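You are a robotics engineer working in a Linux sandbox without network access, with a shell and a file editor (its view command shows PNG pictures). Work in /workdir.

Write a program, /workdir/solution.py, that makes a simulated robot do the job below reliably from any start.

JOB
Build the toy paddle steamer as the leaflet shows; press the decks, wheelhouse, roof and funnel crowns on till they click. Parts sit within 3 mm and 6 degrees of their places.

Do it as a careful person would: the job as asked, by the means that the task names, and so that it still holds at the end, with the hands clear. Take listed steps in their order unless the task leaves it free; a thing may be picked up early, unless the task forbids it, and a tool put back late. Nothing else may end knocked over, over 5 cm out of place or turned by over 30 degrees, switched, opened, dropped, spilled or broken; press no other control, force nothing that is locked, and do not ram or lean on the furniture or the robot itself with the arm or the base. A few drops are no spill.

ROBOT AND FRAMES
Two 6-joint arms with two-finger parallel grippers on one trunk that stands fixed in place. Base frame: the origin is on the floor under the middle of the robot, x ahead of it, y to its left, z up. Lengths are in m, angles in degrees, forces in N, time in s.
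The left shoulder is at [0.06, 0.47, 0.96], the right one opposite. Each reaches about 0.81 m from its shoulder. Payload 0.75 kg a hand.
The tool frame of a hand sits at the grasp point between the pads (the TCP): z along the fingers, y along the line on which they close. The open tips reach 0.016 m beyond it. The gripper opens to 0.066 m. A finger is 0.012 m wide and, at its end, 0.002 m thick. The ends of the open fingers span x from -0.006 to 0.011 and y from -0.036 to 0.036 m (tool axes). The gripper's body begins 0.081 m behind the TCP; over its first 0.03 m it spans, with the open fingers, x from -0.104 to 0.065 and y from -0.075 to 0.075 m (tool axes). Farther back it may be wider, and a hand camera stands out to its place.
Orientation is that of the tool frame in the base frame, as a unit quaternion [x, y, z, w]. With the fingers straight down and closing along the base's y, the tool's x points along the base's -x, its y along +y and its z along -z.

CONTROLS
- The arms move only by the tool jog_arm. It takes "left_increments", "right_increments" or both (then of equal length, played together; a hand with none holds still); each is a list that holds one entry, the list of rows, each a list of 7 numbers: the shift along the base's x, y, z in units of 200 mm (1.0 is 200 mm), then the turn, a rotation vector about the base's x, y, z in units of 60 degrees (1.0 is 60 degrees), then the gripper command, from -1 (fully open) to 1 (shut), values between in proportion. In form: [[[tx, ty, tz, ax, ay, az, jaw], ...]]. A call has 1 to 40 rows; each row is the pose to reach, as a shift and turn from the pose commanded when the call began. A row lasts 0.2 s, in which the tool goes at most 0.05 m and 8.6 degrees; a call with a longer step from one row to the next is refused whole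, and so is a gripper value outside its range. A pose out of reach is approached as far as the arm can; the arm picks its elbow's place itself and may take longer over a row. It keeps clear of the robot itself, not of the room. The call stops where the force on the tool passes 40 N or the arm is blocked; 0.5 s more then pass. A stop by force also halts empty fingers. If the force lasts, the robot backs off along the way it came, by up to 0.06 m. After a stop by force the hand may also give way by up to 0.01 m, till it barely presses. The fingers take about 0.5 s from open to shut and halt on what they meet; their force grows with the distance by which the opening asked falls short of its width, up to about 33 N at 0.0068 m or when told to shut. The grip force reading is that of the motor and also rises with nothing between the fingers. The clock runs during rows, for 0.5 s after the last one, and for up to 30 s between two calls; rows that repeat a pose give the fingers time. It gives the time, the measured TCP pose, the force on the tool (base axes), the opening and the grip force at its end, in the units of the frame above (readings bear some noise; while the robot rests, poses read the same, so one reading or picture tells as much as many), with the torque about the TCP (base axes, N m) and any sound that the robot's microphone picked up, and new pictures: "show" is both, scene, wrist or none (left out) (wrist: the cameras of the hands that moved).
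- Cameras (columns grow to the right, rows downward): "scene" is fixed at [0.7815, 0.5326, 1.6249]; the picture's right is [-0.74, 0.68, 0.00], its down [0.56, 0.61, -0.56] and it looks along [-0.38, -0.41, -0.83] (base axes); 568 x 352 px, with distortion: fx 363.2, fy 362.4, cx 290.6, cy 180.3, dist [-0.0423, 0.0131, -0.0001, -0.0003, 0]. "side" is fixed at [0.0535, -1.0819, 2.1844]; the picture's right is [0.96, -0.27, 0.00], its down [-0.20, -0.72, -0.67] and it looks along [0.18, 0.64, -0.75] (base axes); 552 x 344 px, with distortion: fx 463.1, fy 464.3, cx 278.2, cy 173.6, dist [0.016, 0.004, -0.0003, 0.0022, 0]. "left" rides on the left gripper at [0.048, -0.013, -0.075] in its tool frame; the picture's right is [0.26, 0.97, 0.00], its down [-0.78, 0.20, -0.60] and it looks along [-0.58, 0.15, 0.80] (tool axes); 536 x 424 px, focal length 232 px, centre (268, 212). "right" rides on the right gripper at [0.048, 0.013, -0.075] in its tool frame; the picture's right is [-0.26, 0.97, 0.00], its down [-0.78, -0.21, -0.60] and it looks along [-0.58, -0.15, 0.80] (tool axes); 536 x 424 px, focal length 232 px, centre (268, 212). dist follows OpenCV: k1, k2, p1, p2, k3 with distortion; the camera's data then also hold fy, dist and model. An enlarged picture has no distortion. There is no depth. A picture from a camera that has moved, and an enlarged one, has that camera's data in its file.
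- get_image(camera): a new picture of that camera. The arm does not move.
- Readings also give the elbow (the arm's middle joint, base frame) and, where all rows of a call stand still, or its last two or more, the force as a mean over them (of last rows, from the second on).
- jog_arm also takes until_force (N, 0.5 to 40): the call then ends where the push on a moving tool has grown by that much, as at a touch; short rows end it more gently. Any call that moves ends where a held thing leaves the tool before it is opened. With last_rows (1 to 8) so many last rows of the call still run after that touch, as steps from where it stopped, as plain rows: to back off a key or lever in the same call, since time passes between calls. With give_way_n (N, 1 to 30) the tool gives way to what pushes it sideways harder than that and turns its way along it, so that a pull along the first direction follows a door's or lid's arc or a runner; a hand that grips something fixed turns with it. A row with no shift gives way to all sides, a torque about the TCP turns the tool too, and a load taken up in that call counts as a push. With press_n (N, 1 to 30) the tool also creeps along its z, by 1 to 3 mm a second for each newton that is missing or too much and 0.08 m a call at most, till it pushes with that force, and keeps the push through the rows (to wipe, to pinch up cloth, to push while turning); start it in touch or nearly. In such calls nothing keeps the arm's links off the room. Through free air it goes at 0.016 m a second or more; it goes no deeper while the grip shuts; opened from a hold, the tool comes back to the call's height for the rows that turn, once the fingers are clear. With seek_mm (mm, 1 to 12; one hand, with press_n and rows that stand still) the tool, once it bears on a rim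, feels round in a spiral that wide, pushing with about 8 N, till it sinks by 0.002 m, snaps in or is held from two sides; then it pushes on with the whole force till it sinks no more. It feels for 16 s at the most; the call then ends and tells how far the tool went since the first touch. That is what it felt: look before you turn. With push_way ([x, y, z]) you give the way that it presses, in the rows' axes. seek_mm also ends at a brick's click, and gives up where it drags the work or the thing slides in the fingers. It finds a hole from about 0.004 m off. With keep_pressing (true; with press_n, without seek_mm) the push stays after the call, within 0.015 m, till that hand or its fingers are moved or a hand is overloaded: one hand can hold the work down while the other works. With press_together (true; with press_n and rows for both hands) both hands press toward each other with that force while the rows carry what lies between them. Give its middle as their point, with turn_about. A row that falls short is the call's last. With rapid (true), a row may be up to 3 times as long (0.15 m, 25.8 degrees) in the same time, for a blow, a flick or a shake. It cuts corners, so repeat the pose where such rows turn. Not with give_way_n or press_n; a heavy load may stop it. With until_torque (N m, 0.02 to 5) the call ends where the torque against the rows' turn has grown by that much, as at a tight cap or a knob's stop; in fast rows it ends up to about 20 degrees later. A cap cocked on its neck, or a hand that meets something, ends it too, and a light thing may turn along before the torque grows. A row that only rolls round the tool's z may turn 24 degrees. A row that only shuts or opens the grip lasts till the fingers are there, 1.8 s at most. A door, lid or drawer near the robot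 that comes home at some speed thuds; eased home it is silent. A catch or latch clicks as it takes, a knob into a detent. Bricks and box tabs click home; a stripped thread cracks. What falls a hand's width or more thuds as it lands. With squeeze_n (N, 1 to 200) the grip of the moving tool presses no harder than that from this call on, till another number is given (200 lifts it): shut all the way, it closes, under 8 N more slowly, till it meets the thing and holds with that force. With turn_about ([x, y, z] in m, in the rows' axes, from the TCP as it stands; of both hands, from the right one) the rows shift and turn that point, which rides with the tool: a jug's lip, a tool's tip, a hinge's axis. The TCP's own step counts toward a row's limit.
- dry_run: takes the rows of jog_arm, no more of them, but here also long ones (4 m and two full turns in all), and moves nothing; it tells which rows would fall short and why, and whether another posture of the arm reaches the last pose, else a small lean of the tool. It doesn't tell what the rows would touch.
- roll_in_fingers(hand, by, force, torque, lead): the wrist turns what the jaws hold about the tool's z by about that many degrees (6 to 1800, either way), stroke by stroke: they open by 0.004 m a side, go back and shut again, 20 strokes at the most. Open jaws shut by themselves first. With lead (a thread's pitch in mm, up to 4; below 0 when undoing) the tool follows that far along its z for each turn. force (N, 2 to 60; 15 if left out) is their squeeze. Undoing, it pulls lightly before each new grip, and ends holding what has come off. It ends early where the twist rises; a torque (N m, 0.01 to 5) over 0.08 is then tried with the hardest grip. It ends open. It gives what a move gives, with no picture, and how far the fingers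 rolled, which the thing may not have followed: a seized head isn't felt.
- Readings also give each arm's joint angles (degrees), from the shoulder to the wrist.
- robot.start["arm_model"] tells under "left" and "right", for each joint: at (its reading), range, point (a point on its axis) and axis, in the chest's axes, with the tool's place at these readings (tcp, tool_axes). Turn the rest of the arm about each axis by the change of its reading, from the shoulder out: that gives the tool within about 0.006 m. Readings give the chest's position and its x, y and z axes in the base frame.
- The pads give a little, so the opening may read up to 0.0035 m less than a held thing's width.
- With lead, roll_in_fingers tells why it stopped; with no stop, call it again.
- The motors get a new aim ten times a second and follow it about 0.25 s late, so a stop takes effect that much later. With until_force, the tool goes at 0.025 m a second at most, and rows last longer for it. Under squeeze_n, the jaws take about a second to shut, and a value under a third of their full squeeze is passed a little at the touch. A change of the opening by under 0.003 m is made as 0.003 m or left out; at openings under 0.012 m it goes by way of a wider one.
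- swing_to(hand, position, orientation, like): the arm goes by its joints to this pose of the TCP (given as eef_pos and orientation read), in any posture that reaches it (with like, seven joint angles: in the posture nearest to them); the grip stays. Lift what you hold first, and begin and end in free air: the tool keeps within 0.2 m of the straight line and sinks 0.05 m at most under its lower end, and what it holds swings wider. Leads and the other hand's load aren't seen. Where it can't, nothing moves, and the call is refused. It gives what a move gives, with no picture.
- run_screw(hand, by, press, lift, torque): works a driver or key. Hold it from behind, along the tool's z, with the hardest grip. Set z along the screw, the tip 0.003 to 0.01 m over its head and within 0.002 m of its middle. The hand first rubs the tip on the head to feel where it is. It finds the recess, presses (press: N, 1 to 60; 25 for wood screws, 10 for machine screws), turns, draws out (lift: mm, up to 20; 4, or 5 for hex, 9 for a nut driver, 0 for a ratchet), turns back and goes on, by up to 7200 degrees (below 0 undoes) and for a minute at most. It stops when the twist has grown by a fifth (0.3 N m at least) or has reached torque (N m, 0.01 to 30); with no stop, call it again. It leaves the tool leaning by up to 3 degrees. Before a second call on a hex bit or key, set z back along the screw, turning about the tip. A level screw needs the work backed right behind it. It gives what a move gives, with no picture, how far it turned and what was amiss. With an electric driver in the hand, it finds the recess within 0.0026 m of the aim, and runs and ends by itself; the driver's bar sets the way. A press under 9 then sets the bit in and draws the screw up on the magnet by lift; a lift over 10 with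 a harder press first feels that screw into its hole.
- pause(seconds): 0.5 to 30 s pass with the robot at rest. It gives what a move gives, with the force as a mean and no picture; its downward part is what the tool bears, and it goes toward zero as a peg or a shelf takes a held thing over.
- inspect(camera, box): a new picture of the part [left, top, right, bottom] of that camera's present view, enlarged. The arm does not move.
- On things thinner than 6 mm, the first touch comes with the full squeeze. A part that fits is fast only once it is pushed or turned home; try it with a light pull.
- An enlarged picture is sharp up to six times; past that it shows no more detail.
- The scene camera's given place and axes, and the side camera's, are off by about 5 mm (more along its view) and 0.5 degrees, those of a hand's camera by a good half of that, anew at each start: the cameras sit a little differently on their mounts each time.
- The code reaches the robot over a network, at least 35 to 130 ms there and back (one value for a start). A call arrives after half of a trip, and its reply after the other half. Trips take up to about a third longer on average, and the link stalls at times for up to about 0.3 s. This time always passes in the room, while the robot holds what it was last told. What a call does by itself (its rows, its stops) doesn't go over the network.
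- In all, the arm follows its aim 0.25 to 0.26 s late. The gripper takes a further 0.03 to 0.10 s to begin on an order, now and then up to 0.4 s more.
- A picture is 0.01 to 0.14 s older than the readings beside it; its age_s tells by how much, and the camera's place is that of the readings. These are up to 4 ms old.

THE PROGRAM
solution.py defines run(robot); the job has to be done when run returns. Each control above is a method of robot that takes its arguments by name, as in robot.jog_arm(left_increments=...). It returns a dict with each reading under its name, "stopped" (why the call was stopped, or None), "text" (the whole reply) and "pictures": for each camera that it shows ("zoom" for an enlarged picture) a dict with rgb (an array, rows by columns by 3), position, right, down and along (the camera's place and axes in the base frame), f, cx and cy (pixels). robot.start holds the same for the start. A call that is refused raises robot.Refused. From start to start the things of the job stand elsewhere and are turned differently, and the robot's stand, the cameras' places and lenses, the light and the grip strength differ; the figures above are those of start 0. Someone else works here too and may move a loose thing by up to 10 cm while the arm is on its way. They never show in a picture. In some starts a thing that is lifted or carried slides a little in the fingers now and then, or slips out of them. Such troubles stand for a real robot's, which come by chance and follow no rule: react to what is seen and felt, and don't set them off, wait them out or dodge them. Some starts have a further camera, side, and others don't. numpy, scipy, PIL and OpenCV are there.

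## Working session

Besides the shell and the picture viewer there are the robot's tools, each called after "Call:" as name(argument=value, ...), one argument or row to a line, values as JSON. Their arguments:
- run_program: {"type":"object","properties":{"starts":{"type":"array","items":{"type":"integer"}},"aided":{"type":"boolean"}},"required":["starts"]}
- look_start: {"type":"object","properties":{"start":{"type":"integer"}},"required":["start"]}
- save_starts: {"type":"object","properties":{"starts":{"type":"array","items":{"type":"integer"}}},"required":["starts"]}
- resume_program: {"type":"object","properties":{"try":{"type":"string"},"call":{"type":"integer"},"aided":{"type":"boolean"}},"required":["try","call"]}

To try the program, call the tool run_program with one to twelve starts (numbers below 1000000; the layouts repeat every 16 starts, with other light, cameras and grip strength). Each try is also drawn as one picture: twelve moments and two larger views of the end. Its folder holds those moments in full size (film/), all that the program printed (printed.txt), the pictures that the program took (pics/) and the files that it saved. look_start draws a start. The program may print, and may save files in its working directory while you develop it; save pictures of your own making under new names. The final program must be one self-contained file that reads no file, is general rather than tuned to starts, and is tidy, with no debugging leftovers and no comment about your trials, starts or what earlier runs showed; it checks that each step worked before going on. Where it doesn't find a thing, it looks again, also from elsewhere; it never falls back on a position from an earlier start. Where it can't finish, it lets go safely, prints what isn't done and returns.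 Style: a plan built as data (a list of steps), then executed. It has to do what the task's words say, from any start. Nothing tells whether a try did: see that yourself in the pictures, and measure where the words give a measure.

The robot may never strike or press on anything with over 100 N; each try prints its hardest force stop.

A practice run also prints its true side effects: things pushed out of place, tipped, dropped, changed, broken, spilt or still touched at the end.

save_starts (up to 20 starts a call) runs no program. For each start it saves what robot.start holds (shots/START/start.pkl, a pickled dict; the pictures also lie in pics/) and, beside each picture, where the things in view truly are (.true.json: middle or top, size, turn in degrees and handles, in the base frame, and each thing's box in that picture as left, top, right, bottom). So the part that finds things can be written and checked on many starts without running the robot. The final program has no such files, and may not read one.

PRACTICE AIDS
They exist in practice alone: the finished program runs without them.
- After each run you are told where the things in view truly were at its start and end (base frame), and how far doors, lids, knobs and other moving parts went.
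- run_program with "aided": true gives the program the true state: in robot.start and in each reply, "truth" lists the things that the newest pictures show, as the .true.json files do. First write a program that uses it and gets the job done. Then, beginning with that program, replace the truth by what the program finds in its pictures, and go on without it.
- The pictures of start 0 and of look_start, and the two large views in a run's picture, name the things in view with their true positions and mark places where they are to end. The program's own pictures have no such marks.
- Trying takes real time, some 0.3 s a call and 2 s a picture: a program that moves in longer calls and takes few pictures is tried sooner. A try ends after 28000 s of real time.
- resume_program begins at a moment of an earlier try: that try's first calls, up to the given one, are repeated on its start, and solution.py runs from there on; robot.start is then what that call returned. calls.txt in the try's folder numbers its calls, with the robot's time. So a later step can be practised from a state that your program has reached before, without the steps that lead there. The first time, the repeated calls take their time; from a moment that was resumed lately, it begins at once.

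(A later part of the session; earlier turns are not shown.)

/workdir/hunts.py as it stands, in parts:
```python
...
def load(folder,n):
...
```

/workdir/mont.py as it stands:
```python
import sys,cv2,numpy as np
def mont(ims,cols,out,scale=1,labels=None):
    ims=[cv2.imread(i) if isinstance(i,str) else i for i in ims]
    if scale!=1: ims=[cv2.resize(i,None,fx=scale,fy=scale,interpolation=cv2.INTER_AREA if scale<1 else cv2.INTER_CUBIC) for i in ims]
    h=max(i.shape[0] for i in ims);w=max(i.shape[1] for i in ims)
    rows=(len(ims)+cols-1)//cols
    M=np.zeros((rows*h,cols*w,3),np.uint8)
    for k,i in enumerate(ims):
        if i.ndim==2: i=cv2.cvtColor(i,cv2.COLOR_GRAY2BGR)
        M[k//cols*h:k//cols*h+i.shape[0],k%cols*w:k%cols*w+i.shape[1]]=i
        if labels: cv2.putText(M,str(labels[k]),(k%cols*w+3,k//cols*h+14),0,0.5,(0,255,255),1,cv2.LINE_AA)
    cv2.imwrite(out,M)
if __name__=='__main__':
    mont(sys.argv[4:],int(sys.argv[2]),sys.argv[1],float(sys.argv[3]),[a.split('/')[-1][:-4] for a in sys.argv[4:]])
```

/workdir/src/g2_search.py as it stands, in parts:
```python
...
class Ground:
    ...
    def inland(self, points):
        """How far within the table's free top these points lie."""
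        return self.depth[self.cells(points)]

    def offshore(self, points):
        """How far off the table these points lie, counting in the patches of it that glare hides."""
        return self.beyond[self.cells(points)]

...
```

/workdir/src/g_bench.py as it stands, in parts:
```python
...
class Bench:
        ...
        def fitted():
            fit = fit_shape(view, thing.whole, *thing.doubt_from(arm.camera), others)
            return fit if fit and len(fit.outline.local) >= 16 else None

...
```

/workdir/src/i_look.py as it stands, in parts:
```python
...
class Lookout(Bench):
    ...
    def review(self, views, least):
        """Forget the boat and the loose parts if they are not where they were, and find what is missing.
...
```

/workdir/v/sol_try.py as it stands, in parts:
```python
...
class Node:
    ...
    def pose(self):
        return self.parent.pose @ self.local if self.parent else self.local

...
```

```bash
cd /workdir && cat src/j_work.py
```

```text
from i_look import *


# ---------------------------------------------------------------- picking and placing

SHOVE = spread(5, 5, 0, 0, 0, 4)                    # how a thing may have been pushed on the table
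TUMBLE = spread(4, 4, 4, 8, 8, 8)                   # and how, if it doesn't stand flat on it
SEATED = spread(0.2, 0.2, 0.2, 0.2, 0.2, 0.3)       # how a fitted part may sit in its seat
PRESSES = (8, 15, 22, 28, 33, 38)                   # the forces that are tried in turn (N)
NUDGES = ((0, 0), (0, 0), (1, 0), (-1, 0), (0, 1), (0, -1))     # where to aim in turn if a part jams (mm)
# How far past the walls the leading corner aims (mm) and how the part is pitched and rolled (degrees), by stage.
TUCKING = ((-3, -3, 6, 7), (-3, 1.5, 6, 7), (-3, 2.5, 6, 2), (-3, 4.5, 6, 2),
           (1.5, 1, 6, 0), (3.5, 1, 0.7, 0), (6, 1, 0.7, 0))
RACK_SEATS = [Step('rack', MAST, 'rack', at(z=4), 14),
              *(Step('rack', PILLAR, 'rack', at(45 * k, -44, 10.7), 7.3) for k in range(4))]


def slip(thing, arm, along, pitch):
    """The covariance of a held part's sliding down (mm) and turning (degrees) between the pads."""
    down = np.r_[arm.tool.pose[2, :3] * along * MM, 0, 0, 0]
    at_pads = spread(along / 3, along / 8, along / 3, pitch / 3, pitch, pitch / 3) + np.outer(down, down)
    about = lever(thing.local[:3, 3] - PINCH)
    return about @ at_pads @ about.T


@dataclass
class Sight:
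    view: View
    shows_part: bool        # where it was thought to be
    allows_base: bool       # false if the view shows that its carrier is gone


class Handler(Lookout):
    """A bench whose arms take parts and set them down."""

    def base_of(self, carrier):
        """The thing on the table that a carrier is or belongs to; None for the table."""
        return None if carrier is self.table else carrier if carrier.parent is self.table else self.fitted['hull']

    def look(self, arm, thing, carrier, points):
        """Measure a part and what bears it or is to bear it, in a view of these points (None: the whole view)."""
        view, base = self.photograph(arm, points), self.base_of(carrier)
        base_quality = self.measure(view, base, SHOVE) if base else None
        if base and carrier is not base:
            self.measure(view, carrier)
        flat = not base and abs(thing.pose[2, 2]) > math.cos(3 * DEG) and thing.bottom < self.floor + 2 * MM
        slack = slip(thing, arm, 4, 8) if thing is arm.load else SHOVE if flat else TUMBLE
        quality = self.measure(view, thing, None if points is None else slack) or 0
        self.looked(view)  # DEV
        return Sight(view, quality > GOOD_FIT, base_quality is None or base_quality > GOOD_FIT)

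    def look_at(self, arm, thing, widely=False):
        return self.look(arm, thing, thing.parent, np.vstack(thing.corners + SWAY[:, None] * widely))

    def approach(self, arm, aim, height, tolerance):
        """Lower the tool to `aim(height)`, correcting its sideways miss on the last bit of the way (mm)."""
        for extra, leeway in ((2, 1), (0.7, 1), (0, 1), (0, 1), (0, 2), (0, 3), (0, 3)):
            arm.slide(aim(height + extra))
            miss = (carry(arm.tool.pose, PINCH) - carry(aim(height), PINCH)) / MM
            self.note('  approach', round(height), extra, miss.round(1), 'TOUCH' * arm.touching)  # DEV
            if arm.touching or max(length(miss[:2]), abs(miss[2]) / 2) < leeway * tolerance:
                break
        if length(miss) > 4.5:
            raise Mishap('the hand cannot get to its place')

    def reach_for(self, errand):
        """Bring the fingers down to a part, watching it on the way."""
        arm, thing, expected = errand.arm, errand.thing, errand.thing.pose
        top = max(thing.top - carry(errand.source(0), PINCH)[2], 0) / MM
        arm.gap = max(errand.gaps[0], 20 * MM)
        self.travel(arm, errand.source(top + 30))
        arm.gap = errand.gaps[0]
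        for heights in ((), (top + 7,), (top + 1, 0)):
            for height in heights:
                self.approach(arm, errand.source, height, 1.5 if height else 0.8)
            sight = self.look_at(arm, thing, widely=not heights)
            turned = length(twist_between(expected, thing.pose)[3:]) > 14 * DEG
            if turned or not heights and mistaken(self, sight.view, thing):
                raise Mishap(f'the {thing.kind.name} lies another way round')
            if not sight.shows_part:
                raise Mishap(f'the {thing.kind.name} is not where it was', thing)

    def tow(self, tow):
        arm, thing = tow.arm, tow.thing
        self.reach_for(tow)
        thing.put(self.table, inverse(self.table.pose) @ tow.result, level_spread(6, 6))
        arm.slide(shifted(arm.tool.pose, tow.pull), 0.03)
        arm.slide(at(z=30) @ shifted(arm.tool.pose, -5 * MM * unit(tow.pull)))
        if not self.look_at(arm, thing, widely=True).shows_part:
            raise Mishap(f'the {thing.kind.name} did not follow the fingers', thing)

    def pick(self, leg):
        arm, thing = leg.arm, leg.thing
        self.reach_for(leg)
        arm.grip(0)
        self.note('grip', arm.opening / MM, leg.width / MM)  # DEV
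        if abs(arm.opening - leg.width + MM) > 2.8 * MM:
            arm.grip(min(max(leg.gaps[0], arm.opening + 6 * MM), WIDEST))
            raise Mishap(f'the fingers did not close on the {thing.kind.name}', thing)
        thing.attach(arm.tool)
        squaring = twist_between(at(), frame(-PINCH) @ inverse(leg.grasp) @ inverse(thing.base) @ frame(PINCH))
        thing.base = nudged(frame(PINCH), squaring * (0, 1, 0, 1, 0, 1)) @ frame(-PINCH) @ thing.base
        skid = np.r_[np.cross(Y, arm.tool.pose[2, :3]) * leg.width / 2 * length(squaring[3::2]), 0, 0, 0]
        thing.loosen(slip(thing, arm, 0.7, 2) + spread(0.6, 0.6, 0.3, 1, 0, 1) + np.outer(skid, skid))
        arm.load = thing

    def check_load(self, arm, carrier, points=()):
        """Measure the held part, in a view that takes in these points too (None: the whole view)."""
        thing = arm.load
        thing.loosen(slip(thing, arm, 0.3, 0.5))
        sight = self.look(arm, thing, carrier, None if points is None else np.vstack([thing.corners, *points]))
        if not sight.shows_part and not self.look(arm, thing, carrier, thing.corners).shows_part:
            lost = None if sight.allows_base else self.base_of(carrier)
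            raise Mishap(f'the {thing.kind.name} has shifted in the fingers', lost)
        return sight

    def bring(self, leg):
        """Lift the held part and take it to above its seat; where it hides that, look from beside it first."""
        def sighted(aside):
            self.travel(arm, shifted(leg.target(leg.step.depth + 25), aside * MM * abeam))
            return not base or self.check_load(arm, leg.carrier, None).allows_base

        arm, base = leg.arm, self.base_of(leg.carrier)
        abeam = leg.carrier.pose[:3, 1] * np.sign(carry(inverse(leg.carrier.pose), SHOULDERS[arm.side])[1])
        arm.slide(at(z=25) @ arm.tool.pose, 0.06)
        self.check_load(arm, self.table)
        self.note('inhand', (twist_between(leg.grasp, inverse(leg.thing.local)) / np.repeat([MM, DEG], 3)).round(1))  # DEV
        if base and leg.thing.kind in (MAIN_DECK, UPPER_DECK) or not sighted(0):
            if not sighted(65):
                raise Mishap(f'the {base.kind.name} is not where it was', base)
            sighted(0)

    def align(self, leg):
        """Lower the held part to just above the mouth of its seat, watching both."""
        for height, tolerance in ((11, 2), (5, 1.2)):
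            self.approach(leg.arm, leg.target, leg.step.depth + height, tolerance)
            self.check_load(leg.arm, leg.carrier, carry(leg.carrier.pose @ leg.step.seat, leg.thing.shape.corners))
        self.approach(leg.arm, leg.target, leg.step.depth + 1.5, 0.6 if leg.step.depth else 2)
        self.note('mouth', leg.miss.round(1))  # DEV

    def tuck(self, leg):
        """Dip one corner of the held part into its seat, draw it up against the walls and level the part."""
        def offsets(corner):
            x, y, _ = np.sign(corner)
            for ahead, aside, pitch, roll in TUCKING:
                tilt = turn(Y * x * pitch * DEG) @ turn(-X * y * roll * DEG)
                yield at(x * ahead, y * aside) @ frame(corner, tilt) @ frame(-corner)

        corners = carry(leg.step.seat, leg.thing.shape.solids[0].body.outlines[0])
        choice = np.array([list(offsets(corner)) for corner in corners if abs(corner[1]) > corners[:, 1].max() - MM])
        tools = replace(leg, offset=choice).target(leg.step.depth)
        costs = strain(leg.arm, tools) + self.relief(leg.thing).crowding(tools, leg.width)
        stages = leg.offset @ choice[costs.clip(max=99).sum(1).argmin()]
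        self.note('tuck', costs.sum(1).round(1))  # DEV
        self.align(replace(leg, offset=stages[0]))
        for leg.offset in stages:
            leg.arm.slide(leg.target(leg.step.depth / 2), 0.04, free=False)
            self.state(leg.arm, 'tucked', twist_between(leg.target(leg.step.depth / 2), leg.arm.tool.pose) / np.repeat([MM, DEG], 3))  # DEV
        leg.offset = at(*leg.miss[:2])
        leg.carrier.loosen(SHOVE)

    def insert(self, leg):
        """Lower the held part into its seat and press on it; tells whether it went in."""
        def press(force):
            arm.press(force)
            self.state(arm, 'push %d' % force, leg.miss)  # DEV

        arm, step, start = leg.arm, leg.step, max(leg.miss[2], leg.step.drop)
        arm.sounds.clear()
        for height in np.linspace(start, step.drop, 2 + int((start - step.drop) / 4.6))[1:]:
            arm.slide(leg.target(height), 0.03, free=False)
            if step.drop and step.depth:
                self.check_load(arm, leg.carrier)
            self.state(arm, 'down %.1f' % height, leg.miss)  # DEV
            for force in (8, 13) if step.depth else ():
                if leg.miss[2] > height + 2.5 and force < step.force:
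                    press(force)
            if step.depth and leg.miss[2] > max(height + 2.5, step.depth - 2.2):
                return False
        if step.drop or not step.depth:
            return True
        for force in (force for force in PRESSES if force < step.force):
            press(force)
            if arm.clicked or force > 8 and (leg.miss[2] > 3.3 if step.click else leg.miss[2] < force / 12):
                break
        press(3)
        stubborn = step.click and force == PRESSES[-1] and not arm.sounds
        return arm.clicked or leg.miss[2] < 2.6 and not stubborn

    def tamp(self, leg):
        """Press a part till it clicks, with the fingertips on its rim."""
        def aim(height):
            return at(z=top + height) @ thing.pose @ leg.grasp

        arm, thing = leg.arm, leg.thing
        top = (thing.top - carry(thing.pose @ leg.grasp, finger_points(0))[:, 2].min()) / MM
        arm.grip(leg.width - 5.2 * MM)
        for _ in range(3):
            self.approach(arm, aim, 8, 1.5)
            self.look_at(arm, thing)
            self.approach(arm, aim, 1.5, 0.6)
            arm.sounds.clear()
            arm.slide(aim(-1), free=False)
            for force in (*PRESSES, 3):
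                if force == 3 or not arm.clicked and arm.tool.pose[2, 3] > aim(-3)[2, 3]:
                    arm.press(force)
                    self.state(arm, 'tamp %d' % force, (arm.tool.pose - aim(0))[:3, 3] / MM)  # DEV
            arm.slide(aim(16), 0.06)
            if arm.clicked:
                return
        raise Mishap(f'the {thing.kind.name} does not click')

    def release(self, leg):
        """Leave the held part at its seat and draw the fingers up."""
        arm, thing, seat = leg.arm, leg.thing, leg.step.seat @ inverse(leg.twin)
        if leg.step.depth:
            self.belief.absorb(leg.carrier, thing, seat, np.diag([1, 1, 0, 0, 0, 0]) / (0.7 * MM) ** 2)
        thing.put(leg.carrier, seat, spread(0.7, 0.7, 1.5, 1.5, 1.5, 3) if leg.step.depth else level_spread(2, 3))
        arm.load = None
        arm.grip(leg.gaps[1])
        arm.slide(at(z=25) @ arm.tool.pose, 0.06)

    def place(self, leg):
        """Set the held part into its seat, aiming anew where it jams, and check the result."""
        arm, thing, step, carrier = leg.arm, leg.thing, leg.step, leg.carrier
        for attempt, nudge in enumerate(NUDGES):
            leg.offset = at(*nudge)
            if attempt or not leg.engaged:
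                self.bring(leg)
                (self.tuck if step.tucked else self.align)(leg)
            went_in = self.insert(leg)
            if step.depth:
                self.base_of(carrier).loosen(SHOVE / 9)
            if went_in:
                break
        else:
            raise Mishap(f'the {thing.kind.name} does not go in', self.base_of(carrier))
        self.release(leg)
        if step.click and not arm.clicked:
            self.tamp(leg)
        self.check_seat(leg)

    def check_seat(self, leg):
        """Make sure by sight that a part sits where it was to go."""
        thing, step = leg.thing, leg.step
        sight = self.look_at(leg.arm, thing)
        turned = turn_vector((inverse(step.seat) @ thing.local @ leg.twin)[:3, :3]) / DEG
        self.note('PLACED', step.name, thing.kind.name, leg.miss.round(1), turned.round(1))  # DEV
        if not sight.shows_part and not step.click:
            raise Mishap(f'the {thing.kind.name} is not where it was put', thing)
        if step.depth:
            askew = length(turned[:2]) > 5 or thing.kind.symmetry == 1 and abs(turned[2]) > 3.5
            if (length(leg.miss[:2]) > 2.5 or leg.miss[2] > 2.5 or askew) and not step.click:
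                raise Mishap(f'the {thing.kind.name} is not in its seat')
            thing.put(leg.carrier, step.seat, SEATED)


# ---------------------------------------------------------------- building

class Defeat(Exception):
    """The job cannot be finished."""


class Builder(Handler):
    def __init__(self, robot):
        super().__init__(robot)
        self.site = None
        self.way_back = None
        self.whim = 0

    def stops(self, choice, final):
        return [(step, self.fitted[step.onto].pose @ step.seat, cost, final) for step, cost in choice.items()]

    def layovers(self, thing, ups):
        """Where a part could be put for a while, and what each place costs."""
        taken = [other.corners for other in self.things if other is not thing]
        if thing.kind is not HULL:
            taken.append(carry(self.site, HULL.shape.corners * (1.15, 1.5, 1)))
        choice = resting_places(self, thing, ups, taken)
        for step in RACK_SEATS if 'rack' in self.fitted else ():
            place = (self.fitted['rack'].pose @ step.seat)[:2, 3]
            vacant = all(length(other.corners[:, :2] - place).min() > 15 * MM for other in self.loose)
            if step.kind is thing.kind and vacant:
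                choice[step] = 2
        return choice

    def next_leg(self, thing, step):
        """The next pick and place on a part's way to its seat, if there is one."""
        relief, goal = self.relief(thing), self.stops({step: 0}, True)
        leg = first_leg(self, relief, thing, goal)
        for ups, dearest in (((thing.kind.up,), 4 * HANDLING), (thing.kind.rests, np.inf)):
            if not leg or leg.cost > dearest:
                leg = first_leg(self, relief, thing, goal + self.stops(self.layovers(thing, ups), False))
        return leg

    def leg_aside(self, thing, other):
        """A pick and place that takes a part out of another's way, if there is one."""
        berth = (self.site @ BERTHS[next(step.name for step in PLAN if step.kind is thing.kind)])[:3, 3]
        for ups in ((thing.kind.up,), thing.kind.rests):
            choice = self.layovers(thing, ups)
            for step, pose, _, _ in self.stops(choice, True):
                onward = min(stretch(arm, pose[:3, 3]) + stretch(arm, berth) for arm in self.arms)
                choice[step] += min(4 * HANDLING, onward)
                choice[step] += 20 * hindrance(carry(pose, thing.shape.corners), other) * (other.kind is not HULL)
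            if choice and (leg := first_leg(self, self.relief(thing), thing, self.stops(choice, True))):
                return leg
        return None

    def in_the_way(self, thing):
        """A loose part that lies on this one or where the boat is built."""
        for other in self.loose:
            covering = other.kind is FLAG and other.middle[2] > self.floor + 7.5 * MM
            covering = covering and (self.ground.under([other.corners]) & self.ground.under([thing.corners])).any()
            crowding = berth_gap(self.site, other) < (0 if thing.kind is HULL else -10 * MM)
            if other is not thing and (covering or crowding):
                yield other

    def reversal(self, leg):
        """The leg that puts a part back where it is now."""
        thing, rack = leg.thing, self.fitted.get('rack')
        racked = rack and thing.kind is not HULL and self.ground.under([rack.corners])[self.ground.cells(thing.middle)]
        onto, depth = ('rack', 14) if racked else ('table', 0)
        step = Step(onto, thing.kind, onto, inverse(self.fitted[onto].pose) @ thing.pose, depth, drop=1)
        return replace(leg, step=step, carrier=self.fitted[onto], twin=at(), gaps=leg.gaps[::-1])

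    def next_errand(self, step):
        """What to do next toward a step: clear the way, carry the part, pull it within reach or make room for that."""
        parts = [thing for thing in self.of_kind(step.kind) if thing not in self.fitted.values()]
        if not parts or HULL in self.missing:
            raise Mishap(f'no {(HULL if parts else step.kind).name} is to be seen')
        part = parts[0]
        errand = (cheapest(self.leg_aside(other, part) for other in self.in_the_way(part))
                  or cheapest(self.next_leg(thing, step) for thing in parts)
                  or cheapest(tows(self, part))
                  or cheapest(self.leg_aside(other, part) for other in blocker(self, part)))
        if not errand:
            raise Mishap(f'the {step.kind.name} cannot be reached', part)
        return errand

    def advance(self, step):
        """Run one errand toward a step; tells whether that completed it."""
        if 'hull' in self.fitted:
            self.site = self.fitted['hull'].pose
        leg = self.next_errand(step)
        self.noted_leg(leg)  # DEV
        if isinstance(leg, Tow):
            self.tow(leg)
            return False
        self.way_back = self.reversal(leg)
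        self.pick(leg)
        self.place(leg)
        if leg.step is step:
            self.fitted[step.name] = leg.thing
            if step.kind is not HULL:
                self.fitted['hull'].take_aboard(leg.thing)
        return leg.step is step

    def perform(self, step):
        """Work at a step until it is done, choosing grasps the more freely the more went wrong."""
        self.whim, trouble = 0, f'the {step.name} could not be brought to its seat'
        for _ in range(16):
            try:
                if self.advance(step):
                    return
            except Mishap as mishap:
                self.note('MISHAP', mishap.args[0])  # DEV
                self.whim, trouble = self.whim + 0.5, mishap.args[0]
                self.recover(*mishap.args[1:])
        raise Defeat(trouble)

    def recover(self, lost=None):
        """After a mishap, put down what is held and find again what went astray."""
        self.astray = [lost] if lost else []
        for arm in self.arms:
            if arm.load and arm.opening > self.way_back.width / 2:
                with contextlib.suppress(Mishap):
                    self.place(self.way_back)
            if arm.load:
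                self.astray.append(arm.load)
                self.let_go(arm)
        for thing in self.astray:
            self.forget(thing)
        with contextlib.suppress(Mishap):
            self.hunt(self.astray[0].middle if self.astray else self.site[:3, 3])
        self.astray = []

    def let_go(self, arm):
        """Lower whatever is still in the fingers to where it came from, and open them."""
        leg = self.way_back
        with contextlib.suppress(Mishap):
            if arm.opening > MM:
                origin = at(z=3) @ self.fitted[leg.step.onto].pose @ leg.step.seat @ leg.reach
                self.travel(arm, origin)
                arm.slide(origin, 0.03, free=False)
        arm.load.attach(self.table)
        arm.load = None
        arm.grip(leg.gaps[1])

    def site_hull(self):
        if HULL in self.missing:
            raise Defeat('no hull is to be seen')
        hull = self.of_kind(HULL)[0]
        self.site = building_site(self, hull)
        if np.allclose(self.site, hull.pose):
            self.fitted['hull'] = hull
        else:
            self.perform(Step('hull', HULL, 'table', inverse(self.table.pose) @ self.site, 0))

    def retire(self):
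        """Put down what is still held and take both hands clear."""
        for arm in self.arms:
            with contextlib.suppress(Mishap):
                if arm.load:
                    self.let_go(arm)
                self.park(arm)


def run(robot, Builder=Builder):
    builder = Builder(robot)
    try:
        builder.take_stock()
        builder.site_hull()
        for step in PLAN:
            if step.name in builder.fitted: continue  # DEV
            builder.perform(step)
    except (Defeat, Mishap, robot.Refused) as reason:
        undone = ', '.join(step.name for step in PLAN if step.name not in builder.fitted)
        print(f'Stopped: {reason.args[0]}. Not done: {undone}.')
    finally:
        builder.retire()
```

```bash
cd /workdir && cat src/c_parts.py
```

```text
from b_solids import *


# ---------------------------------------------------------------- the kit (millimetres)

def pocket(size_x, size_y, x):
    mouth = Loft([[(x + i * (size_x / 2 + cut), j * (size_y / 2 + cut), z)
                   for i, j in ((1, 1), (-1, 1), (-1, -1), (1, -1))] for cut, z in ((0, 10.5), (1.5, 12.01))])
    return Solid('red', block(size_x + 6, size_y + 6, 4, 12, x), [block(size_x, size_y, 4, 10.51, x), mouth])


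def outrigger(near, far):
    cuts = ([(-127.5, 33), (-120.5, 33), (-117.5, 36.01), (-130.5, 36.01)],
            [(-127.5, 24.5), (-120.5, 24.5), (-120.5, 33.01), (-127.5, 33.01)])
    return Solid('red', block(46, far - near, 16, 36, -117, (near + far) / 2),
                 [plate(cut, near - 0.01, far + 0.01) for cut in cuts])


def hull_shape():
    rim = np.array(mirrored([(-94, 34.6), (-92.8, 35.8), (69.4, 35.9), (77.4, 35.1), (87.3, 32.5), (97.2, 29.7),
                             (107.1, 26), (115.1, 21.3), (123, 15), (133.9, 5.4), (135.9, 1.6)]))
    inward = unit(np.roll(rim, -1, 0) - rim)[:, ::-1] * (1, -1)
    before = np.roll(inward, 1, 0)
    inward = (inward + before) / (1 + np.sum(inward * before, 1))[:, None]
    body = Loft([[(x, y, z) for x, y in rim + cut * inward] for cut, z in ((1, 0), (0, 1), (0, 35.15), (0.85, 36))])
    recess = prism(mirrored([(-89.1, 29.4), (67.8, 29.4), (80.1, 17.2)]), 28, 36.01)
    return Shape(Solid('red', body, [recess, block(154.8, 52, 4, 28.01, -8.3), peg(4.6, 22, 36.01, 93)]),
                 Solid('red', peg(4.5, 36, 48, 119, bevel=1)), pocket(44.8, 22.8, -56), pocket(56.8, 18.8, 32),
                 outrigger(26.6, 34.6), outrigger(-34.6, -26.6))


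def pillar_holes(x, top):
    return [body for i in (-59, 59) for y in (-19, 19) for body in
            bore(3.7, 1, top, x + i, y, 1.2) + [Lathe([(4.9, -0.01), (3.7, 1)], x + i, y)]]


def ring_shape():
    around = np.radians([-90, -50, -15, 15, 50, 90])
    return Shape(Solid('striped', Lathe(list(zip(9.3 + 3.8 * np.cos(around), 4 + 4 * np.sin(around)))),
                       [Lathe([(9.3, -0.01), (6.3, 1.3)]), peg(5.5, 1.29, 6.71), Lathe([(6.3, 6.7), (9.3, 8.01)])]))


def wheel_shape():
    blade = np.array(mirrored([(25, 1.3), (-25, 1.3)]))
    return Shape(Solid('steel', peg(2.9, -35, 35)),
                 Solid('orange', peg(18.7, -24.7, -21.6)), Solid('orange', peg(18.7, 21.6, 24.7)),
                 *[Solid('orange', prism(blade @ turn(Z * k * 45 * DEG)[:2, :2], -24, 24)) for k in range(4)])


def rack_shape():
    holes = [body for k in range(4) for body in bore(3.7, 10, 18, 45 * k, -44, 1.2)] + [peg(4.7, 4, 18.01)]
    return Shape(Solid('beech', block(180, 84, 0, 18, 70, -22), holes),
                 Solid('beech', peg(2.5, 18, 31.6, 75)), Solid('beech', peg(3, 18, 29.6, 130)))


METALS = ('steel', 'grey')
SHAPES = dict(
    hull=hull_shape(), rack=rack_shape(), ring=ring_shape(), wheel=wheel_shape(),
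    motor=Shape(Solid('grey', block(44, 22, 0, 20)),
                *[Solid('brass', peg(r, 20, 20.5, x), exact=False) for x, r in ((0, 9), (12.7, 4), (-12.7, 4))]),
    ballast=Shape(Solid('steel', block(56, 18, 0, 14))),
    main=Shape(Solid('cream', prism(mirrored([(-84, 29), (72, 29), (84, 17)]), 0, 8), pillar_holes(-5, 8)),
               Solid('white', block(69.4, 33.4, 8, 17.4, -5, bevel=1.5))),
    saloon=Shape(Solid('blue', block(76, 40, 0, 26), [block(70, 34, -0.01, 26.01)])),
    pillar=Shape(Solid('pale', peg(6.1, 7.3, 32.7)), Solid('pale', peg(3.5, 32.7, 40, bevel=1.1)),
                 Solid('pale', Lathe([(2.4, 0), (3.5, 1.1), (3.5, 7.3)]))),
    upper=Shape(Solid('white', block(138, 56, 0, 7, bevel=0.7), pillar_holes(0, 7)),
                Solid('white', block(21.4, 31.4, 7, 13, 35, bevel=1.5)),
                Solid('white', peg(5, 7, 20, -37, bevel=1)), Solid('white', peg(5, 7, 20, -3, bevel=1))),
    funnel=Shape(Solid('yellow', peg(9.45, 0, 26.5), [peg(5.15, -0.01, 26.51)]),
                 Solid('red', peg(9.65, 26.5, 32), [peg(9.45, 26.49, 32.01)]),
                 Solid('yellow', peg(9.45, 26.5, 44), bore(5.15, 26.5, 44, sink=0.9))),
    house=Shape(Solid('teal', block(28, 38, 0, 24), [block(22, 32, -0.01, 24.01)])),
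    crown=Shape(Solid('black', peg(13, 0, 12.7), bore(5.4, 7, 12.7, sink=2.4) + [peg(9.8, -0.01, 7)])),
    roof=Shape(Solid('red', block(34, 44, 6.1, 9.7, bevel=0.5)), Solid('red', block(21.4, 31.4, 0, 6.1)),
               Solid('yellow', peg(6.1, 9.7, 20, bevel=2))),
    mast=Shape(Solid('brown', peg(6, 14, 76)), Solid('brown', peg(3, 76, 94, bevel=0.9)),
               Solid('brown', peg(4.2, 0, 14))),
    flag=Shape(Solid('green', peg(6.4, 0, 18), bore(3.2, 0, 18)),
               Solid('green', plate([(-5.9, 1.3), (-31.8, 9), (-5.9, 16.7)], -1.2, 1.2))),
)


def pinches(width, heading, heights, places=((0, 0, 0),), cost=0, shy=0):
    """Ways to pinch a part at these heights, the best first, and at these (x, y, cost).

    The heading is that of the closing line: None for any, 'up' for along the part's upright.
    Where there is no room for the whole pads, they stay `shy` millimetres short of the place.
    """
    return [((x, y, z), heading, width, shy, cost + extra + 0.6 * rank)
            for rank, z in enumerate(heights) for x, y, extra in places]


class Kind:
    """A sort of part.

    `symmetry` turns about its upright look alike, and so does a `reversible` one upside down.
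    It rests with its direction `up` upward, at first `lifts` above the table.
    """

    def __init__(self, name, shape, colour, pinches=(), symmetry=1, reversible=False, up=(0, 0, 1), lifts=(0,)):
        self.name, self.shape, self.colour = name, SHAPES.get(shape, shape), colour
        self.pinches, self.symmetry, self.up, self.lifts = pinches, symmetry, up, lifts
        self.palette = list(dict.fromkeys(['table', colour] + [solid.colour for solid in self.shape.solids]))
        self.palette += ['dusk'] * any(metal in self.palette for metal in METALS)
        overs = [at(), frame(2 * Z * self.shape.middle[2], turn(X * math.pi))][:1 + reversible]
        self.turns = np.array([over @ at(yaw=360 * k / symmetry) for over in overs for k in range(symmetry)])

    def rests(self):
        """Every direction of the part that can point up while it lies on the table."""
        planes, ups = ConvexHull(self.shape.corners - self.shape.corners.mean(0)).equations, [self.up]
        for plane in planes[np.argsort(-planes[:, 3])]:
            balanced = (planes[:, :3] @ (-plane[3] * plane[:3]) + planes[:, 3]).max() < 1e-6
            lowest = planes[planes[:, :3] @ plane[:3] > 0.95, 3].max() < plane[3] + 0.01 * MM
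            if balanced and lowest and (self.turns[:, :3, :3] @ -plane[:3] @ np.transpose(ups)).max() < 0.75:
                ups.append(tuple(-plane[:3]))
        return tuple(ups)

    def distinct(self, rotations, tolerance):
        """These rotations of the part, without those that look like an earlier one."""
        kept = np.zeros((0, 3, 3))
        for rotation in rotations:
            traces = np.einsum('aij,bij->ab', kept, rotation @ self.turns[:, :3, :3])
            if not (traces > 1 + 2 * math.cos(tolerance)).any():
                kept = np.concatenate([kept, rotation[None]])
        return kept

    def doubles(self, pose):
        """This pose and those others of about the same bulk that could be taken for it."""
        corners, middle, size = self.shape.corners, self.shape.middle, np.ptp(self.shape.corners, axis=0)
        quarters = sorted(Rotation.create_group('O').as_matrix(), key=lambda rotation: -rotation.trace())
        quarters = [r for r in quarters if (abs(r) @ size / size).max() < 1.45 and (r[2, 2] > 0.9 or size.max() < 0.2)]
        poses = pose @ frame(middle, self.distinct(quarters, 20 * DEG)) @ frame(-middle)
        lowest = carry_all(poses, corners)[..., 2].min(1)
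        return shifted(poses, np.outer(lowest[0] - lowest, Z))


ROUND = 24
HULL = Kind('hull', 'hull', 'red',
            pinches(10, 90, [19], [(x, y, abs(x - 10) / 40) for x in (-25, 10, 45) for y in (31, -31)]))
RACK = Kind('rack', 'rack', 'beech')
MOTOR = Kind('motor', 'motor', 'grey', pinches(22, 90, [10, 12.5, 15]) + pinches(44, 0, [10], cost=3), 2)
BALLAST = Kind('ballast', 'ballast', 'steel', pinches(18, 90, [7, 9, 11]) + pinches(56, 0, [7], cost=4), 2, True)
MAIN_DECK = Kind('main deck', 'main', 'cream',
                 pinches(33.4, 90, [11, 12.3, 13.6], [(-3, 0, 0), (-27, 0, 1), (17, 0, 1)]))
WHEEL = Kind('paddle wheel', 'wheel', 'orange',
             pinches(49.4, 'up', [0], [(9.2, 3.8, 0), (12, 5, 0.7)]) + pinches(5.8, None, [32.5], cost=8),
             8, True, up=(0.924, 0.383, 0))
SALOON = Kind('saloon', 'saloon', 'blue', pinches(40, 90, [13, 17], [(0, 0, 0), (20, 0, 1), (-20, 0, 1)])
              + pinches(3, 0, [17, 21], [(36.5, 0, 5), (-36.5, 0, 5)]), 2, True)
PILLAR = Kind('pillar', 'pillar', 'pale', pinches(12.2, 90, [23, 27, 19]), ROUND, True)
UPPER_DECK = Kind('upper deck', 'upper', 'white',
                  pinches(10, None, [11, 13], [(-3, 0, 0), (-37, 0, 3)]) + pinches(31.4, 90, [10.5], [(35, 0, 3)]))
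FUNNEL = Kind('funnel', 'funnel', 'yellow', pinches(19, 90, [30, 22, 36]), ROUND)
WHEELHOUSE = Kind('wheelhouse', 'house', 'teal', pinches(38, 90, [12, 17]) + pinches(28, 0, [12, 17]), 2, True)
CROWN = Kind('crown', 'crown', 'black', pinches(26, 90, [5.5, 7.5]), ROUND)
ROOF = Kind('roof', 'roof', 'red', pinches(12.2, None, [13, 15]) + pinches(44, 90, [6.5], cost=1), 2)
MAST = Kind('mast', 'mast', 'brown', pinches(11.6, 90, [58, 45]), ROUND, lifts=(4,))
RING = Kind('life ring', 'ring', 'striped', pinches(26, 90, [2.5, 4, 5]), ROUND, True, lifts=(25,))
FLAG = Kind('flag', 'flag', 'green',
            pinches(2.4, 90, [8], [(-17, 0, 0), (-21, 0, 0.6)]) + pinches(12.8, None, [8, 11], cost=4)
            + pinches(12.8, 25, [9], cost=8, shy=3.2) + pinches(12.8, -25, [9], cost=8, shy=3.2)
            + pinches(18, 'up', [9]), 1, True, lifts=(0, 8, 17.5))

# What lies on the table, in the order in which it is easiest to find.
KIT = [HULL, MAIN_DECK, WHEEL, UPPER_DECK, ROOF, FUNNEL, FUNNEL, MAST, RING, RACK, SALOON, WHEELHOUSE,
       BALLAST, MOTOR, PILLAR, PILLAR, PILLAR, PILLAR, CROWN, CROWN, FLAG]


# ---------------------------------------------------------------- the leaflet

@dataclass(eq=False)
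class Step:
    """Fit a part of some kind to an earlier one."""
    name: str
    kind: Kind
    onto: str
    seat: np.ndarray        # the part's pose on that one
    depth: float            # how far it goes in (mm)
    click: bool = False     # whether it has to be pressed home
    drop: float = 0         # how far above its seat it is let go (mm)
    force: float = 30       # the most that it is pressed with while it is held (N)
    tucked: bool = False    # whether its seat has no lead-in, so that a corner has to go first


PLAN = [
    Step('motor', MOTOR, 'hull', at(-56, 0, 4), 8),
    Step('ballast', BALLAST, 'hull', at(32, 0, 4), 8, drop=3),
    Step('main deck', MAIN_DECK, 'hull', at(-4.6, 0, 28), 8, click=True, force=40, tucked=True),
    Step('paddle wheel', WHEEL, 'hull', at(-124, 0, 27.5) @ frame(rotation=turn(X * 90 * DEG)) @ at(yaw=67.5), 11,
         drop=3, force=5),
    Step('saloon', SALOON, 'main deck', at(-5, 0, 8), 9.4),
    Step('aft port pillar', PILLAR, 'main deck', at(-64, 19, 0.7), 7.3),
    Step('aft starboard pillar', PILLAR, 'main deck', at(-64, -19, 0.7), 7.3),
    Step('forward port pillar', PILLAR, 'main deck', at(54, 19, 0.7), 7.3),
    Step('forward starboard pillar', PILLAR, 'main deck', at(54, -19, 0.7), 7.3),
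    Step('upper deck', UPPER_DECK, 'main deck', at(-5, 0, 34), 6.7, click=True, force=40),
    Step('aft funnel', FUNNEL, 'upper deck', at(-37, 0, 7), 13),
    Step('forward funnel', FUNNEL, 'upper deck', at(-3, 0, 7), 13),
    Step('wheelhouse', WHEELHOUSE, 'upper deck', at(35, 0, 7), 6, click=True),
    Step('aft crown', CROWN, 'aft funnel', at(0, 0, 37), 7, click=True),
    Step('forward crown', CROWN, 'forward funnel', at(0, 0, 37), 7, click=True),
    Step('roof', ROOF, 'wheelhouse', at(0, 0, 18), 6, click=True, force=40),
    Step('mast', MAST, 'hull', at(93, 0, 22), 14),
    Step('life ring', RING, 'hull', at(119, 0, 36), 12, drop=2),
    Step('flag', FLAG, 'mast', at(0, 0, 76), 18, drop=0.5, force=5),
]

# Where each part belongs in the hull's frame.
BERTHS = functools.reduce(lambda berths, step: berths | {step.name: berths[step.onto] @ step.seat},
                          PLAN, {'hull': at()})
```

```bash
cd /workdir && cat > t1.py <<'EOF'
from hunts import *
b,views,kind=load('056_start167',212); N=[]; b.note=lambda *a:N.append(a)
b.review(views,.7)
for n in N: print(n)
print(b.floor, b.fitted['hull'].pose@at(32,0,4))
t=b.things[-1]; print(t.middle, b.ground.offshore(t.middle), b.ground.inland(t.middle), t.bottom)
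EOF
python t1.py; grep -n "^\[21[0-9] \|^\[2[2-9][0-9] " runs/056_start167/log.txt | cut -c1-200 | head -40
```

```text
('adopt', 'ballast', 0, 'least 0.70', array([0.91, 0.87, 0.84, 0.6 ]), array([0.36 , 0.011, 0.732]), array([ 0., -0.,  1.]))
('adopt', 'ballast', 1, 'least 0.70', array([0.44, 0.46, 0.44, 0.44]), array([0.374, 0.022, 0.732]), array([0., 0., 1.]))
('adopt', 'ballast', 1, 'least 0.70', array([0.83, 0.91, 0.86, 0.99]), array([0.36 , 0.011, 0.733]), array([ 0., -0.,  1.]))
('adopt', 'ballast', 0, 'least 0.70', array([0.57, 0.84]), array([ 0.257, -0.102,  0.732]), array([0., 0., 1.]))
('adopt', 'ballast', 1, 'least 0.70', array([0.58, 0.77]), array([ 0.258, -0.106,  0.732]), array([-0.,  0.,  1.]))
0.7322896518451396 [[-0.772  0.636  0.     0.359]
 [-0.636 -0.772 -0.     0.012]
 [-0.    -0.     1.     0.736]
 [ 0.     0.     0.     1.   ]]
[ 0.257 -0.102  0.739] 0.0 -0.012 0.7322742701615592
158:[211 239s]   look hull 0.83 d0.9/0.1; ballast 0.98 d0.1/0.2
159:[212 241s] MISHAP stopped in row 3 (left hand): the held thing left the tool; the commanded pose is now the measured one
160:[233 255s] adopt ballast 0 least 0.70 [0.94 0.88 0.83 0.59] [0.36  0.011 0.732] [ 0. -0.  1.]
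161:[233 255s] adopt ballast 1 least 0.84 [0.84 0.92 0.86 0.96] [0.36  0.011 0.732] [ 0. -0.  1.]
162:[233 255s] adopt ballast 1 least 0.89 [0.44 0.48 0.46 0.62] [0.367 0.016 0.732] [-0. -0.  1.]
163:[233 255s] hunt []
164:[233 255s] LEG ballast -> ballast right cost 26.9 tilt 5/5 skew 0 pinch [0. 0. 9.] spare [10. 10.] [0.36 0.01] [0.36 0.01] real 468 cpu 89 rss 760
165:[236 266s]   look ballast 0.62 d1.3/0.2
166:[237 268s]   approach 12 2 [ 1.1 -0.7  2. ] 
167:[238 268s]   look ballast 0.61 d0.9/0.0
168:[239 269s]   approach 6 2 [0.7 0.2 2.3] 
169:[240 270s]   approach 0 2 [0.  0.1 2.5] 
170:[241 271s]   approach 0 0.7 [0.  0.1 0.7] 
171:[242 271s]   look ballast 0.59 d0.4/0.0
172:[243 272s] grip 24.5 18.0
173:[244 274s] MISHAP the fingers did not close on the ballast
174:[265 292s] adopt ballast 0 least 0.70 [0.9  0.86 0.86 1.  ] [0.359 0.011 0.732] [ 0. -0.  1.]
175:[265 292s] adopt ballast 1 least 0.89 [0.82 0.93 0.87 0.94] [0.359 0.012 0.732] [ 0. -0.  1.]
176:[265 292s] hunt []
177:[265 292s] LEG ballast -> ballast left cost 21.8 tilt 10/10 skew 0 pinch [0. 0. 9.] spare [10. 10.] [0.36 0.01] [0.36 0.01] real 506 cpu 93 rss 760
178:[267 298s] JUMP ballast 0.91>0.89
179:[267 298s]   look ballast 0.91 d2.3/0.7
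180:[268 299s]   approach 12 2 [-0.2 -1.   3. ] 
181:[269 299s]   look ballast 0.96 d1.2/0.1
182:[270 301s]   approach 6 2 [-0.6 -0.3  2.4] 
183:[271 302s]   approach 0 2 [-0.2  0.2  1.5] 
184:[272 302s]   look ballast 1.00 d1.8/0.3
185:[273 303s] grip 24.5 18.0
186:[274 304s] MISHAP the fingers did not close on the ballast
187:[294 318s] GONE funnel [np.float64(0.11274772340740058), np.float64(0.09621791172847079), np.float64(0.04645559160021561), np.float64(0.09785310450670696)]
188:[294 318s] adopt funnel 0 least 0.84 [0.1  0.29] [0.489 0.363 0.732] [0. 0. 1.]
189:[294 318s] adopt funnel 1 least 0.84 [0.1  0.12] [0.487 0.362 0.732] [0. 0. 1.]
190:[294 318s] adopt ballast 0 least 0.80 [0.68 0.28] [ 0.257 -0.093  0.732] [-0.  0.  1.]
191:[294 318s] adopt ballast 0 least 0.82 [0.61 0.29] [0.601 0.281 0.732] [-0.  0.  1.]
192:[294 318s] adopt ballast 0 least 0.82 [0.38] [0.586 0.478 0.732] [0. 0. 1.]
193:[294 318s] adopt funnel 0 least 0.74 [0.32 0.3 ] [0.488 0.331 0.742] [ 0.38  0.92 -0.02]
194:[294 318s] adopt funnel 1 least 0.74 [0.36 0.26 0.71] [0.482 0.366 0.741] [ 0.38 -0.92  0.  ]
195:[294 318s] adopt funnel 0 least 0.74 [0.34 0.38] [0.486 0.352 0.742] [ 0.39  0.92 -0.01]
196:[294 318s] adopt funnel 1 least 0.74 [0.21 0.4 ] [0.487 0.396 0.741] [ 0.39 -0.92  0.01]
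197:[294 318s] adopt funnel 0 least 0.77 [0.17 0.16] [0.615 0.25  0.776] [-0.01 -0.01 -1.  ]
```

```bash
cd /workdir && cat src/g_bench.py && sed -n 1,200p src/e_belief.py
```

```text
from f_arm import *


# ---------------------------------------------------------------- the things on the table

class Thing(Node):
    def __init__(self, kind, parent, base, covariance):
        super().__init__(parent.belief, parent, base, covariance)
        self.kind, self.shape = kind, kind.shape
        self.riders, self.whole = [], kind.shape

    def take_aboard(self, part):
        """From now on be recognised together with a part that was fitted."""
        pose = inverse(self.pose) @ part.pose
        solids = [solid.moved(pose, exact=part.kind is not WHEEL) for solid in part.shape.solids]
        self.riders.append(part)
        self.whole = Shape(*self.whole.solids, *solids)

    @property
    def corners(self):
        return carry(self.pose, self.shape.corners)

    @property
    def middle(self):
        return carry(self.pose, self.shape.middle)

    @property
    def bottom(self):
        return self.corners[:, 2].min()

    @property
    def top(self):
        return self.corners[:, 2].max()

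    @property
    def upright(self):
        return abs(self.pose[2, 2]) > 0.95


class View(Picture):
    """A picture together with how the arm stood when it was taken."""

    def __init__(self, picture, wood, arm):
        super().__init__(picture, wood)
        arm.read_picture(picture)
        self.arm, self.angles, self.fingers = arm, arm.angles, arm.fingers

    @property
    def camera(self):
        return self.arm.pose_at(self.angles) @ self.arm.camera.local

    def scene(self, things):
        """The things and the fingers as (shape, pose in the camera's frame)."""
        inward = inverse(self.camera)
        return ([(thing.shape, inward @ thing.pose) for thing in things]
                + [(self.fingers, inverse(self.arm.camera.local))])

    def covers(self, things):
        """For each colour, a generous mask of where the things and the fingers have it."""
        masks = {}
        for shape, pose in self.scene(things):
            for solid in shape.solids:
                corners = carry(pose, solid.body.corners)
                if corners[:, 2].min() > 0 or shape is self.fingers:
                    polygon = cv2.convexHull(np.rint(self.project(corners)).astype(np.int32))
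                    mask = masks.setdefault(solid.colour, np.zeros(self.size[::-1], np.uint8))
                    cv2.polylines(cv2.fillConvexPoly(mask, polygon, 1), [polygon], True, 1, 3 + round(self.focal / 150))
        return masks


GOOD_FIT = 0.58


def outweighs(rival, fit, steady):
    """Whether a fit that takes a jump matches clearly more than one that doesn't; a `steady` thing seldom jumps."""
    count, rival_count = len(fit.outline.local), len(rival.outline.local)
    gain = rival.closeness * min(rival_count / count, 1) - fit.closeness - 8 / rival_count
    return rival.quality > GOOD_FIT and gain > (0.16 if steady and fit.quality > 0.68 else 0.03)


class Bench:
    """The table, the things on it and the two arms, as far as they are known."""

    def __init__(self, robot):
        self.robot, self.belief = robot, Belief()
        self.table = Node(self.belief, None, at(z=740), spread(0, 0, 10, 0, 0, 0))
        self.arms = [Arm(robot, self.belief, side) for side in SHOULDERS]
        self.wood = {}
        self.things = []
        self.ground = None

    def note(self, *words): pass  # DEV
    def noted_fit(self, *words): pass  # DEV
    @property
    def floor(self):
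        return self.table.pose[2, 3]

    def of_kind(self, kind):
        return [thing for thing in self.things if thing.kind is kind]

    def photograph(self, arm, points=None):
        """A picture from the arm's camera, enlarged about these points if any are given."""
        box = None
        if points is not None:
            whole = self.robot.start['pictures'][arm.side]
            size = np.array(whole['rgb'].shape[1::-1])
            seen = carry(inverse(arm.camera.pose), points)
            pixels = seen[:, :2] / np.maximum(seen[:, 2:], 0.01) * whole['f'] + (whole['cx'], whole['cy'])
            low, high = np.clip([pixels.min(0), pixels.max(0)], 0, size)
            half = size / 2 * np.clip(((high - low + 24) / size).max(), 1 / 6, 1)
            middle = np.clip((low + high) / 2, half, size - half)
            if half[0] < 0.45 * size[0]:
                box = [round(value) for value in (*middle - half, *middle + half)]
        if box:
            picture = self.robot.inspect(camera=arm.side, box=box)['pictures']['zoom']
        else:
            picture = self.robot.get_image(camera=arm.side)['pictures'][arm.side]
        return View(picture, self.wood[arm], arm)

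    def measure(self, view, thing, slack=None):
        """Refine a thing's pose from a view; tells how well it fits, or None if it is hidden.

        `slack` is the covariance of a jump that the thing may have made.
        """
        def fitted():
            fit = fit_shape(view, thing.whole, *thing.doubt_from(arm.camera), others)
            return fit if fit and len(fit.outline.local) >= 16 else None

        arm, others = view.arm, view.scene(other for other in self.things if other not in [thing] + thing.riders)
        arm.suppose(view.angles)
        fit = fitted()
        if fit and slack is not None:
            covariance = self.belief.covariance.copy()
            thing.loosen(slack)
            rival = fitted()
            if rival and outweighs(rival, fit, thing.kind is HULL):
                self.note('JUMP', thing.kind.name, '%.2f>%.2f' % (rival.quality, fit.quality))  # DEV
                fit = rival
            else:
                self.belief.covariance = covariance
        self.noted_fit(view, thing, fit)  # DEV
        if fit and fit.quality > GOOD_FIT:
            self.belief.absorb(arm.camera, thing, fit.pose, fit.information, fit.pull)
        arm.suppose(arm.angles)
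        return fit.quality if fit else None

    def measure_fingers(self, view):
        """Find from the fingers' picture how the camera sits on its hand."""
        arm = view.arm
        fit = fit_shape(view, view.fingers, *arm.tool.doubt_from(arm.camera), [])
        if fit and fit.quality > GOOD_FIT:
            self.belief.absorb(arm.camera, arm.tool, fit.pose, fit.information / 3, fit.pull / 3)
from d_sight import *


# ---------------------------------------------------------------- arm kinematics

SHOULDERS = {'left': np.array([0.06, 0.47, 0.96]), 'right': np.array([0.06, -0.47, 0.96])}
AXES = (Z, Y, Y, X, Y, X)
LINKS = np.array([(0, 0, 0), (0.05955, 0, 0.3), (0.3, 0, 0), (0, 0, 0), (0, 0, 0), (0.1998, 0, 0)])
TOOL_AXES = np.array([[0, 0, 1.0], [0, 1, 0], [-1, 0, 0]])


def forward(angles):
    """The tool's pose from the shoulder at these joint angles, and its twist for each joint's turn."""
    point, rotation, axes, points = np.zeros(3), np.eye(3), [], []
    for axis, angle, link in zip(AXES, angles, LINKS):
        axes.append(rotation @ axis)
        points.append(point)
        rotation = rotation @ turn(axis * angle)
        point = point + rotation @ link
    return frame(point, rotation @ TOOL_AXES), np.c_[np.cross(axes, point - points), axes].T


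def joints_for(poses):
    """The joint angles for one tool pose or a stack of them; NaN where out of reach."""
    wrist = poses[..., :3, 3] - LINKS[5, 0] * poses[..., :3, 2]
    span, upper, fore = length(wrist), length(LINKS[1]), LINKS[2, 0]
    crook = math.atan2(LINKS[1, 0], LINKS[1, 2])
    with np.errstate(invalid='ignore'):
        bend = np.arccos((span ** 2 - upper ** 2 - fore ** 2) / (2 * upper * fore))
        rise = np.arccos((span ** 2 + upper ** 2 - fore ** 2) / (2 * span * upper))
    waist = np.arctan2(wrist[..., 1], wrist[..., 0])
    shoulder = math.pi / 2 - crook - rise - np.arcsin(wrist[..., 2] / span)
    elbow = bend + crook - math.pi / 2
    dip = shoulder + elbow
    ahead = np.stack([np.cos(waist) * np.cos(dip), np.sin(waist) * np.cos(dip), -np.sin(dip)], -1)
    beside = np.stack([-np.sin(waist), np.cos(waist), 0 * waist], -1)
    rest = np.stack([ahead, beside, np.cross(ahead, beside)], -2) @ poses[..., :3, :3] @ TOOL_AXES.T
    return np.stack([waist, shoulder, elbow,
                     np.arctan2(rest[..., 1, 0], -rest[..., 2, 0]),
                     np.arccos(np.clip(rest[..., 0, 0], -1, 1)),
                     np.arctan2(rest[..., 0, 1], rest[..., 0, 2])], -1)


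# ---------------------------------------------------------------- what is believed

class Belief:
    """One Kalman filter over the arms' errors, the table's height and all things' poses."""

    def __init__(self):
        self.mean, self.covariance = np.zeros(0), np.zeros((0, 0))

    def new_slot(self):
        self.mean, self.covariance = np.pad(self.mean, (0, 6)), np.pad(self.covariance, (0, 6))
        return slice(len(self.mean) - 6, len(self.mean))

    def reset(self, slot, covariance):
        self.mean[slot] = self.covariance[slot] = self.covariance[:, slot] = 0
        self.covariance[slot, slot] = covariance

    def absorb(self, observer, node, pose, information, pull=np.zeros(6)):
        """Take in a measurement of the node's pose in the observer's frame."""
        prior = self.mean
        for _ in range(2):
            expected, rates = node.seen_from(observer)
            shared = self.covariance @ rates.T
            gain = shared @ np.linalg.inv(np.eye(6) + information @ rates @ shared)
            miss = twist_between(pose, expected) + rates @ (prior - self.mean)
            self.mean = prior + gain @ (pull - information @ miss)
        reduced = self.covariance - gain @ information @ shared.T
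        self.covariance = (reduced + reduced.T) / 2


class Node:
    """A frame whose pose in its parent's frame is a base pose and an uncertain twist."""

    def __init__(self, belief, parent, base, covariance):
        self.belief, self.slot = belief, belief.new_slot()
        self.put(parent, base, covariance)

    def put(self, parent, base, covariance):
        self.parent, self.base = parent, base
        self.belief.reset(self.slot, covariance)

    @property
    def local(self):
        return nudged(self.base, self.belief.mean[self.slot])

    @property
    def pose(self):
        return self.parent.pose @ self.local if self.parent else self.local

    def rates(self):
        """The frame's twist for a change of each entry of the belief."""
        rates = np.zeros((6, len(self.belief.mean)))
        if not self.parent:
            rates[:, self.slot] = np.eye(6)
            return rates
        rotation = self.parent.pose[:3, :3]
        rates[:, self.slot] = in_axes(rotation)
        return rates + lever(rotation @ self.local[:3, 3]) @ self.parent.rates()

    def seen_from(self, other):
        """The frame's pose in another frame, and the rates of that."""
        own, theirs = self.pose, other.pose
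        rates = self.rates() - lever(own[:3, 3] - theirs[:3, 3]) @ other.rates()
        return inverse(theirs) @ own, in_axes(theirs[:3, :3].T) @ rates

    def doubt_from(self, other):
        """The frame's pose in another frame, and the covariance of that."""
        pose, rates = self.seen_from(other)
        return pose, rates @ self.belief.covariance @ rates.T

    def loosen(self, covariance):
        self.belief.covariance[self.slot, self.slot] += covariance

    def fade(self, share, covariance):
        """Forget this share of what is known about the twist, which then has `covariance`."""
        belief, keep = self.belief, math.sqrt(1 - share)
        belief.mean[self.slot] *= keep
        belief.covariance[self.slot] *= keep
        belief.covariance[:, self.slot] *= keep
        self.loosen(covariance * share)

    def attach(self, parent):
        """From now on ride with another frame, from the present pose."""
        pose, rates = self.seen_from(parent)
        shared = rates @ self.belief.covariance
        self.parent, self.base = parent, pose
        self.belief.mean[self.slot] = 0
        self.belief.covariance[self.slot], self.belief.covariance[:, self.slot] = shared, shared.T
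        self.belief.covariance[self.slot, self.slot] = shared @ rates.T


class Linkage(Node):
    """An arm's tool frame: its joints stand at their readings plus uncertain offsets."""

    def __init__(self, belief, shoulder):
        super().__init__(belief, shoulder, None, np.diag((np.array([0.7, 0.5, 0.6, 2, 1.7, 2.5]) * DEG) ** 2))
        self.angles, self.cache = np.zeros(6), (None, None)

    @property
    def offsets(self):
        return self.belief.mean[self.slot]

    def solved(self):
        angles = self.angles + self.offsets
        if not np.array_equal(angles, self.cache[0]):
            self.cache = angles, forward(angles)
        return self.cache[1]

    @property
    def local(self):
        return self.solved()[0]

    def rates(self):
        rates = super().rates()
        rates[:, self.slot] = rates[:, self.slot] @ self.solved()[1]
        return rates
```

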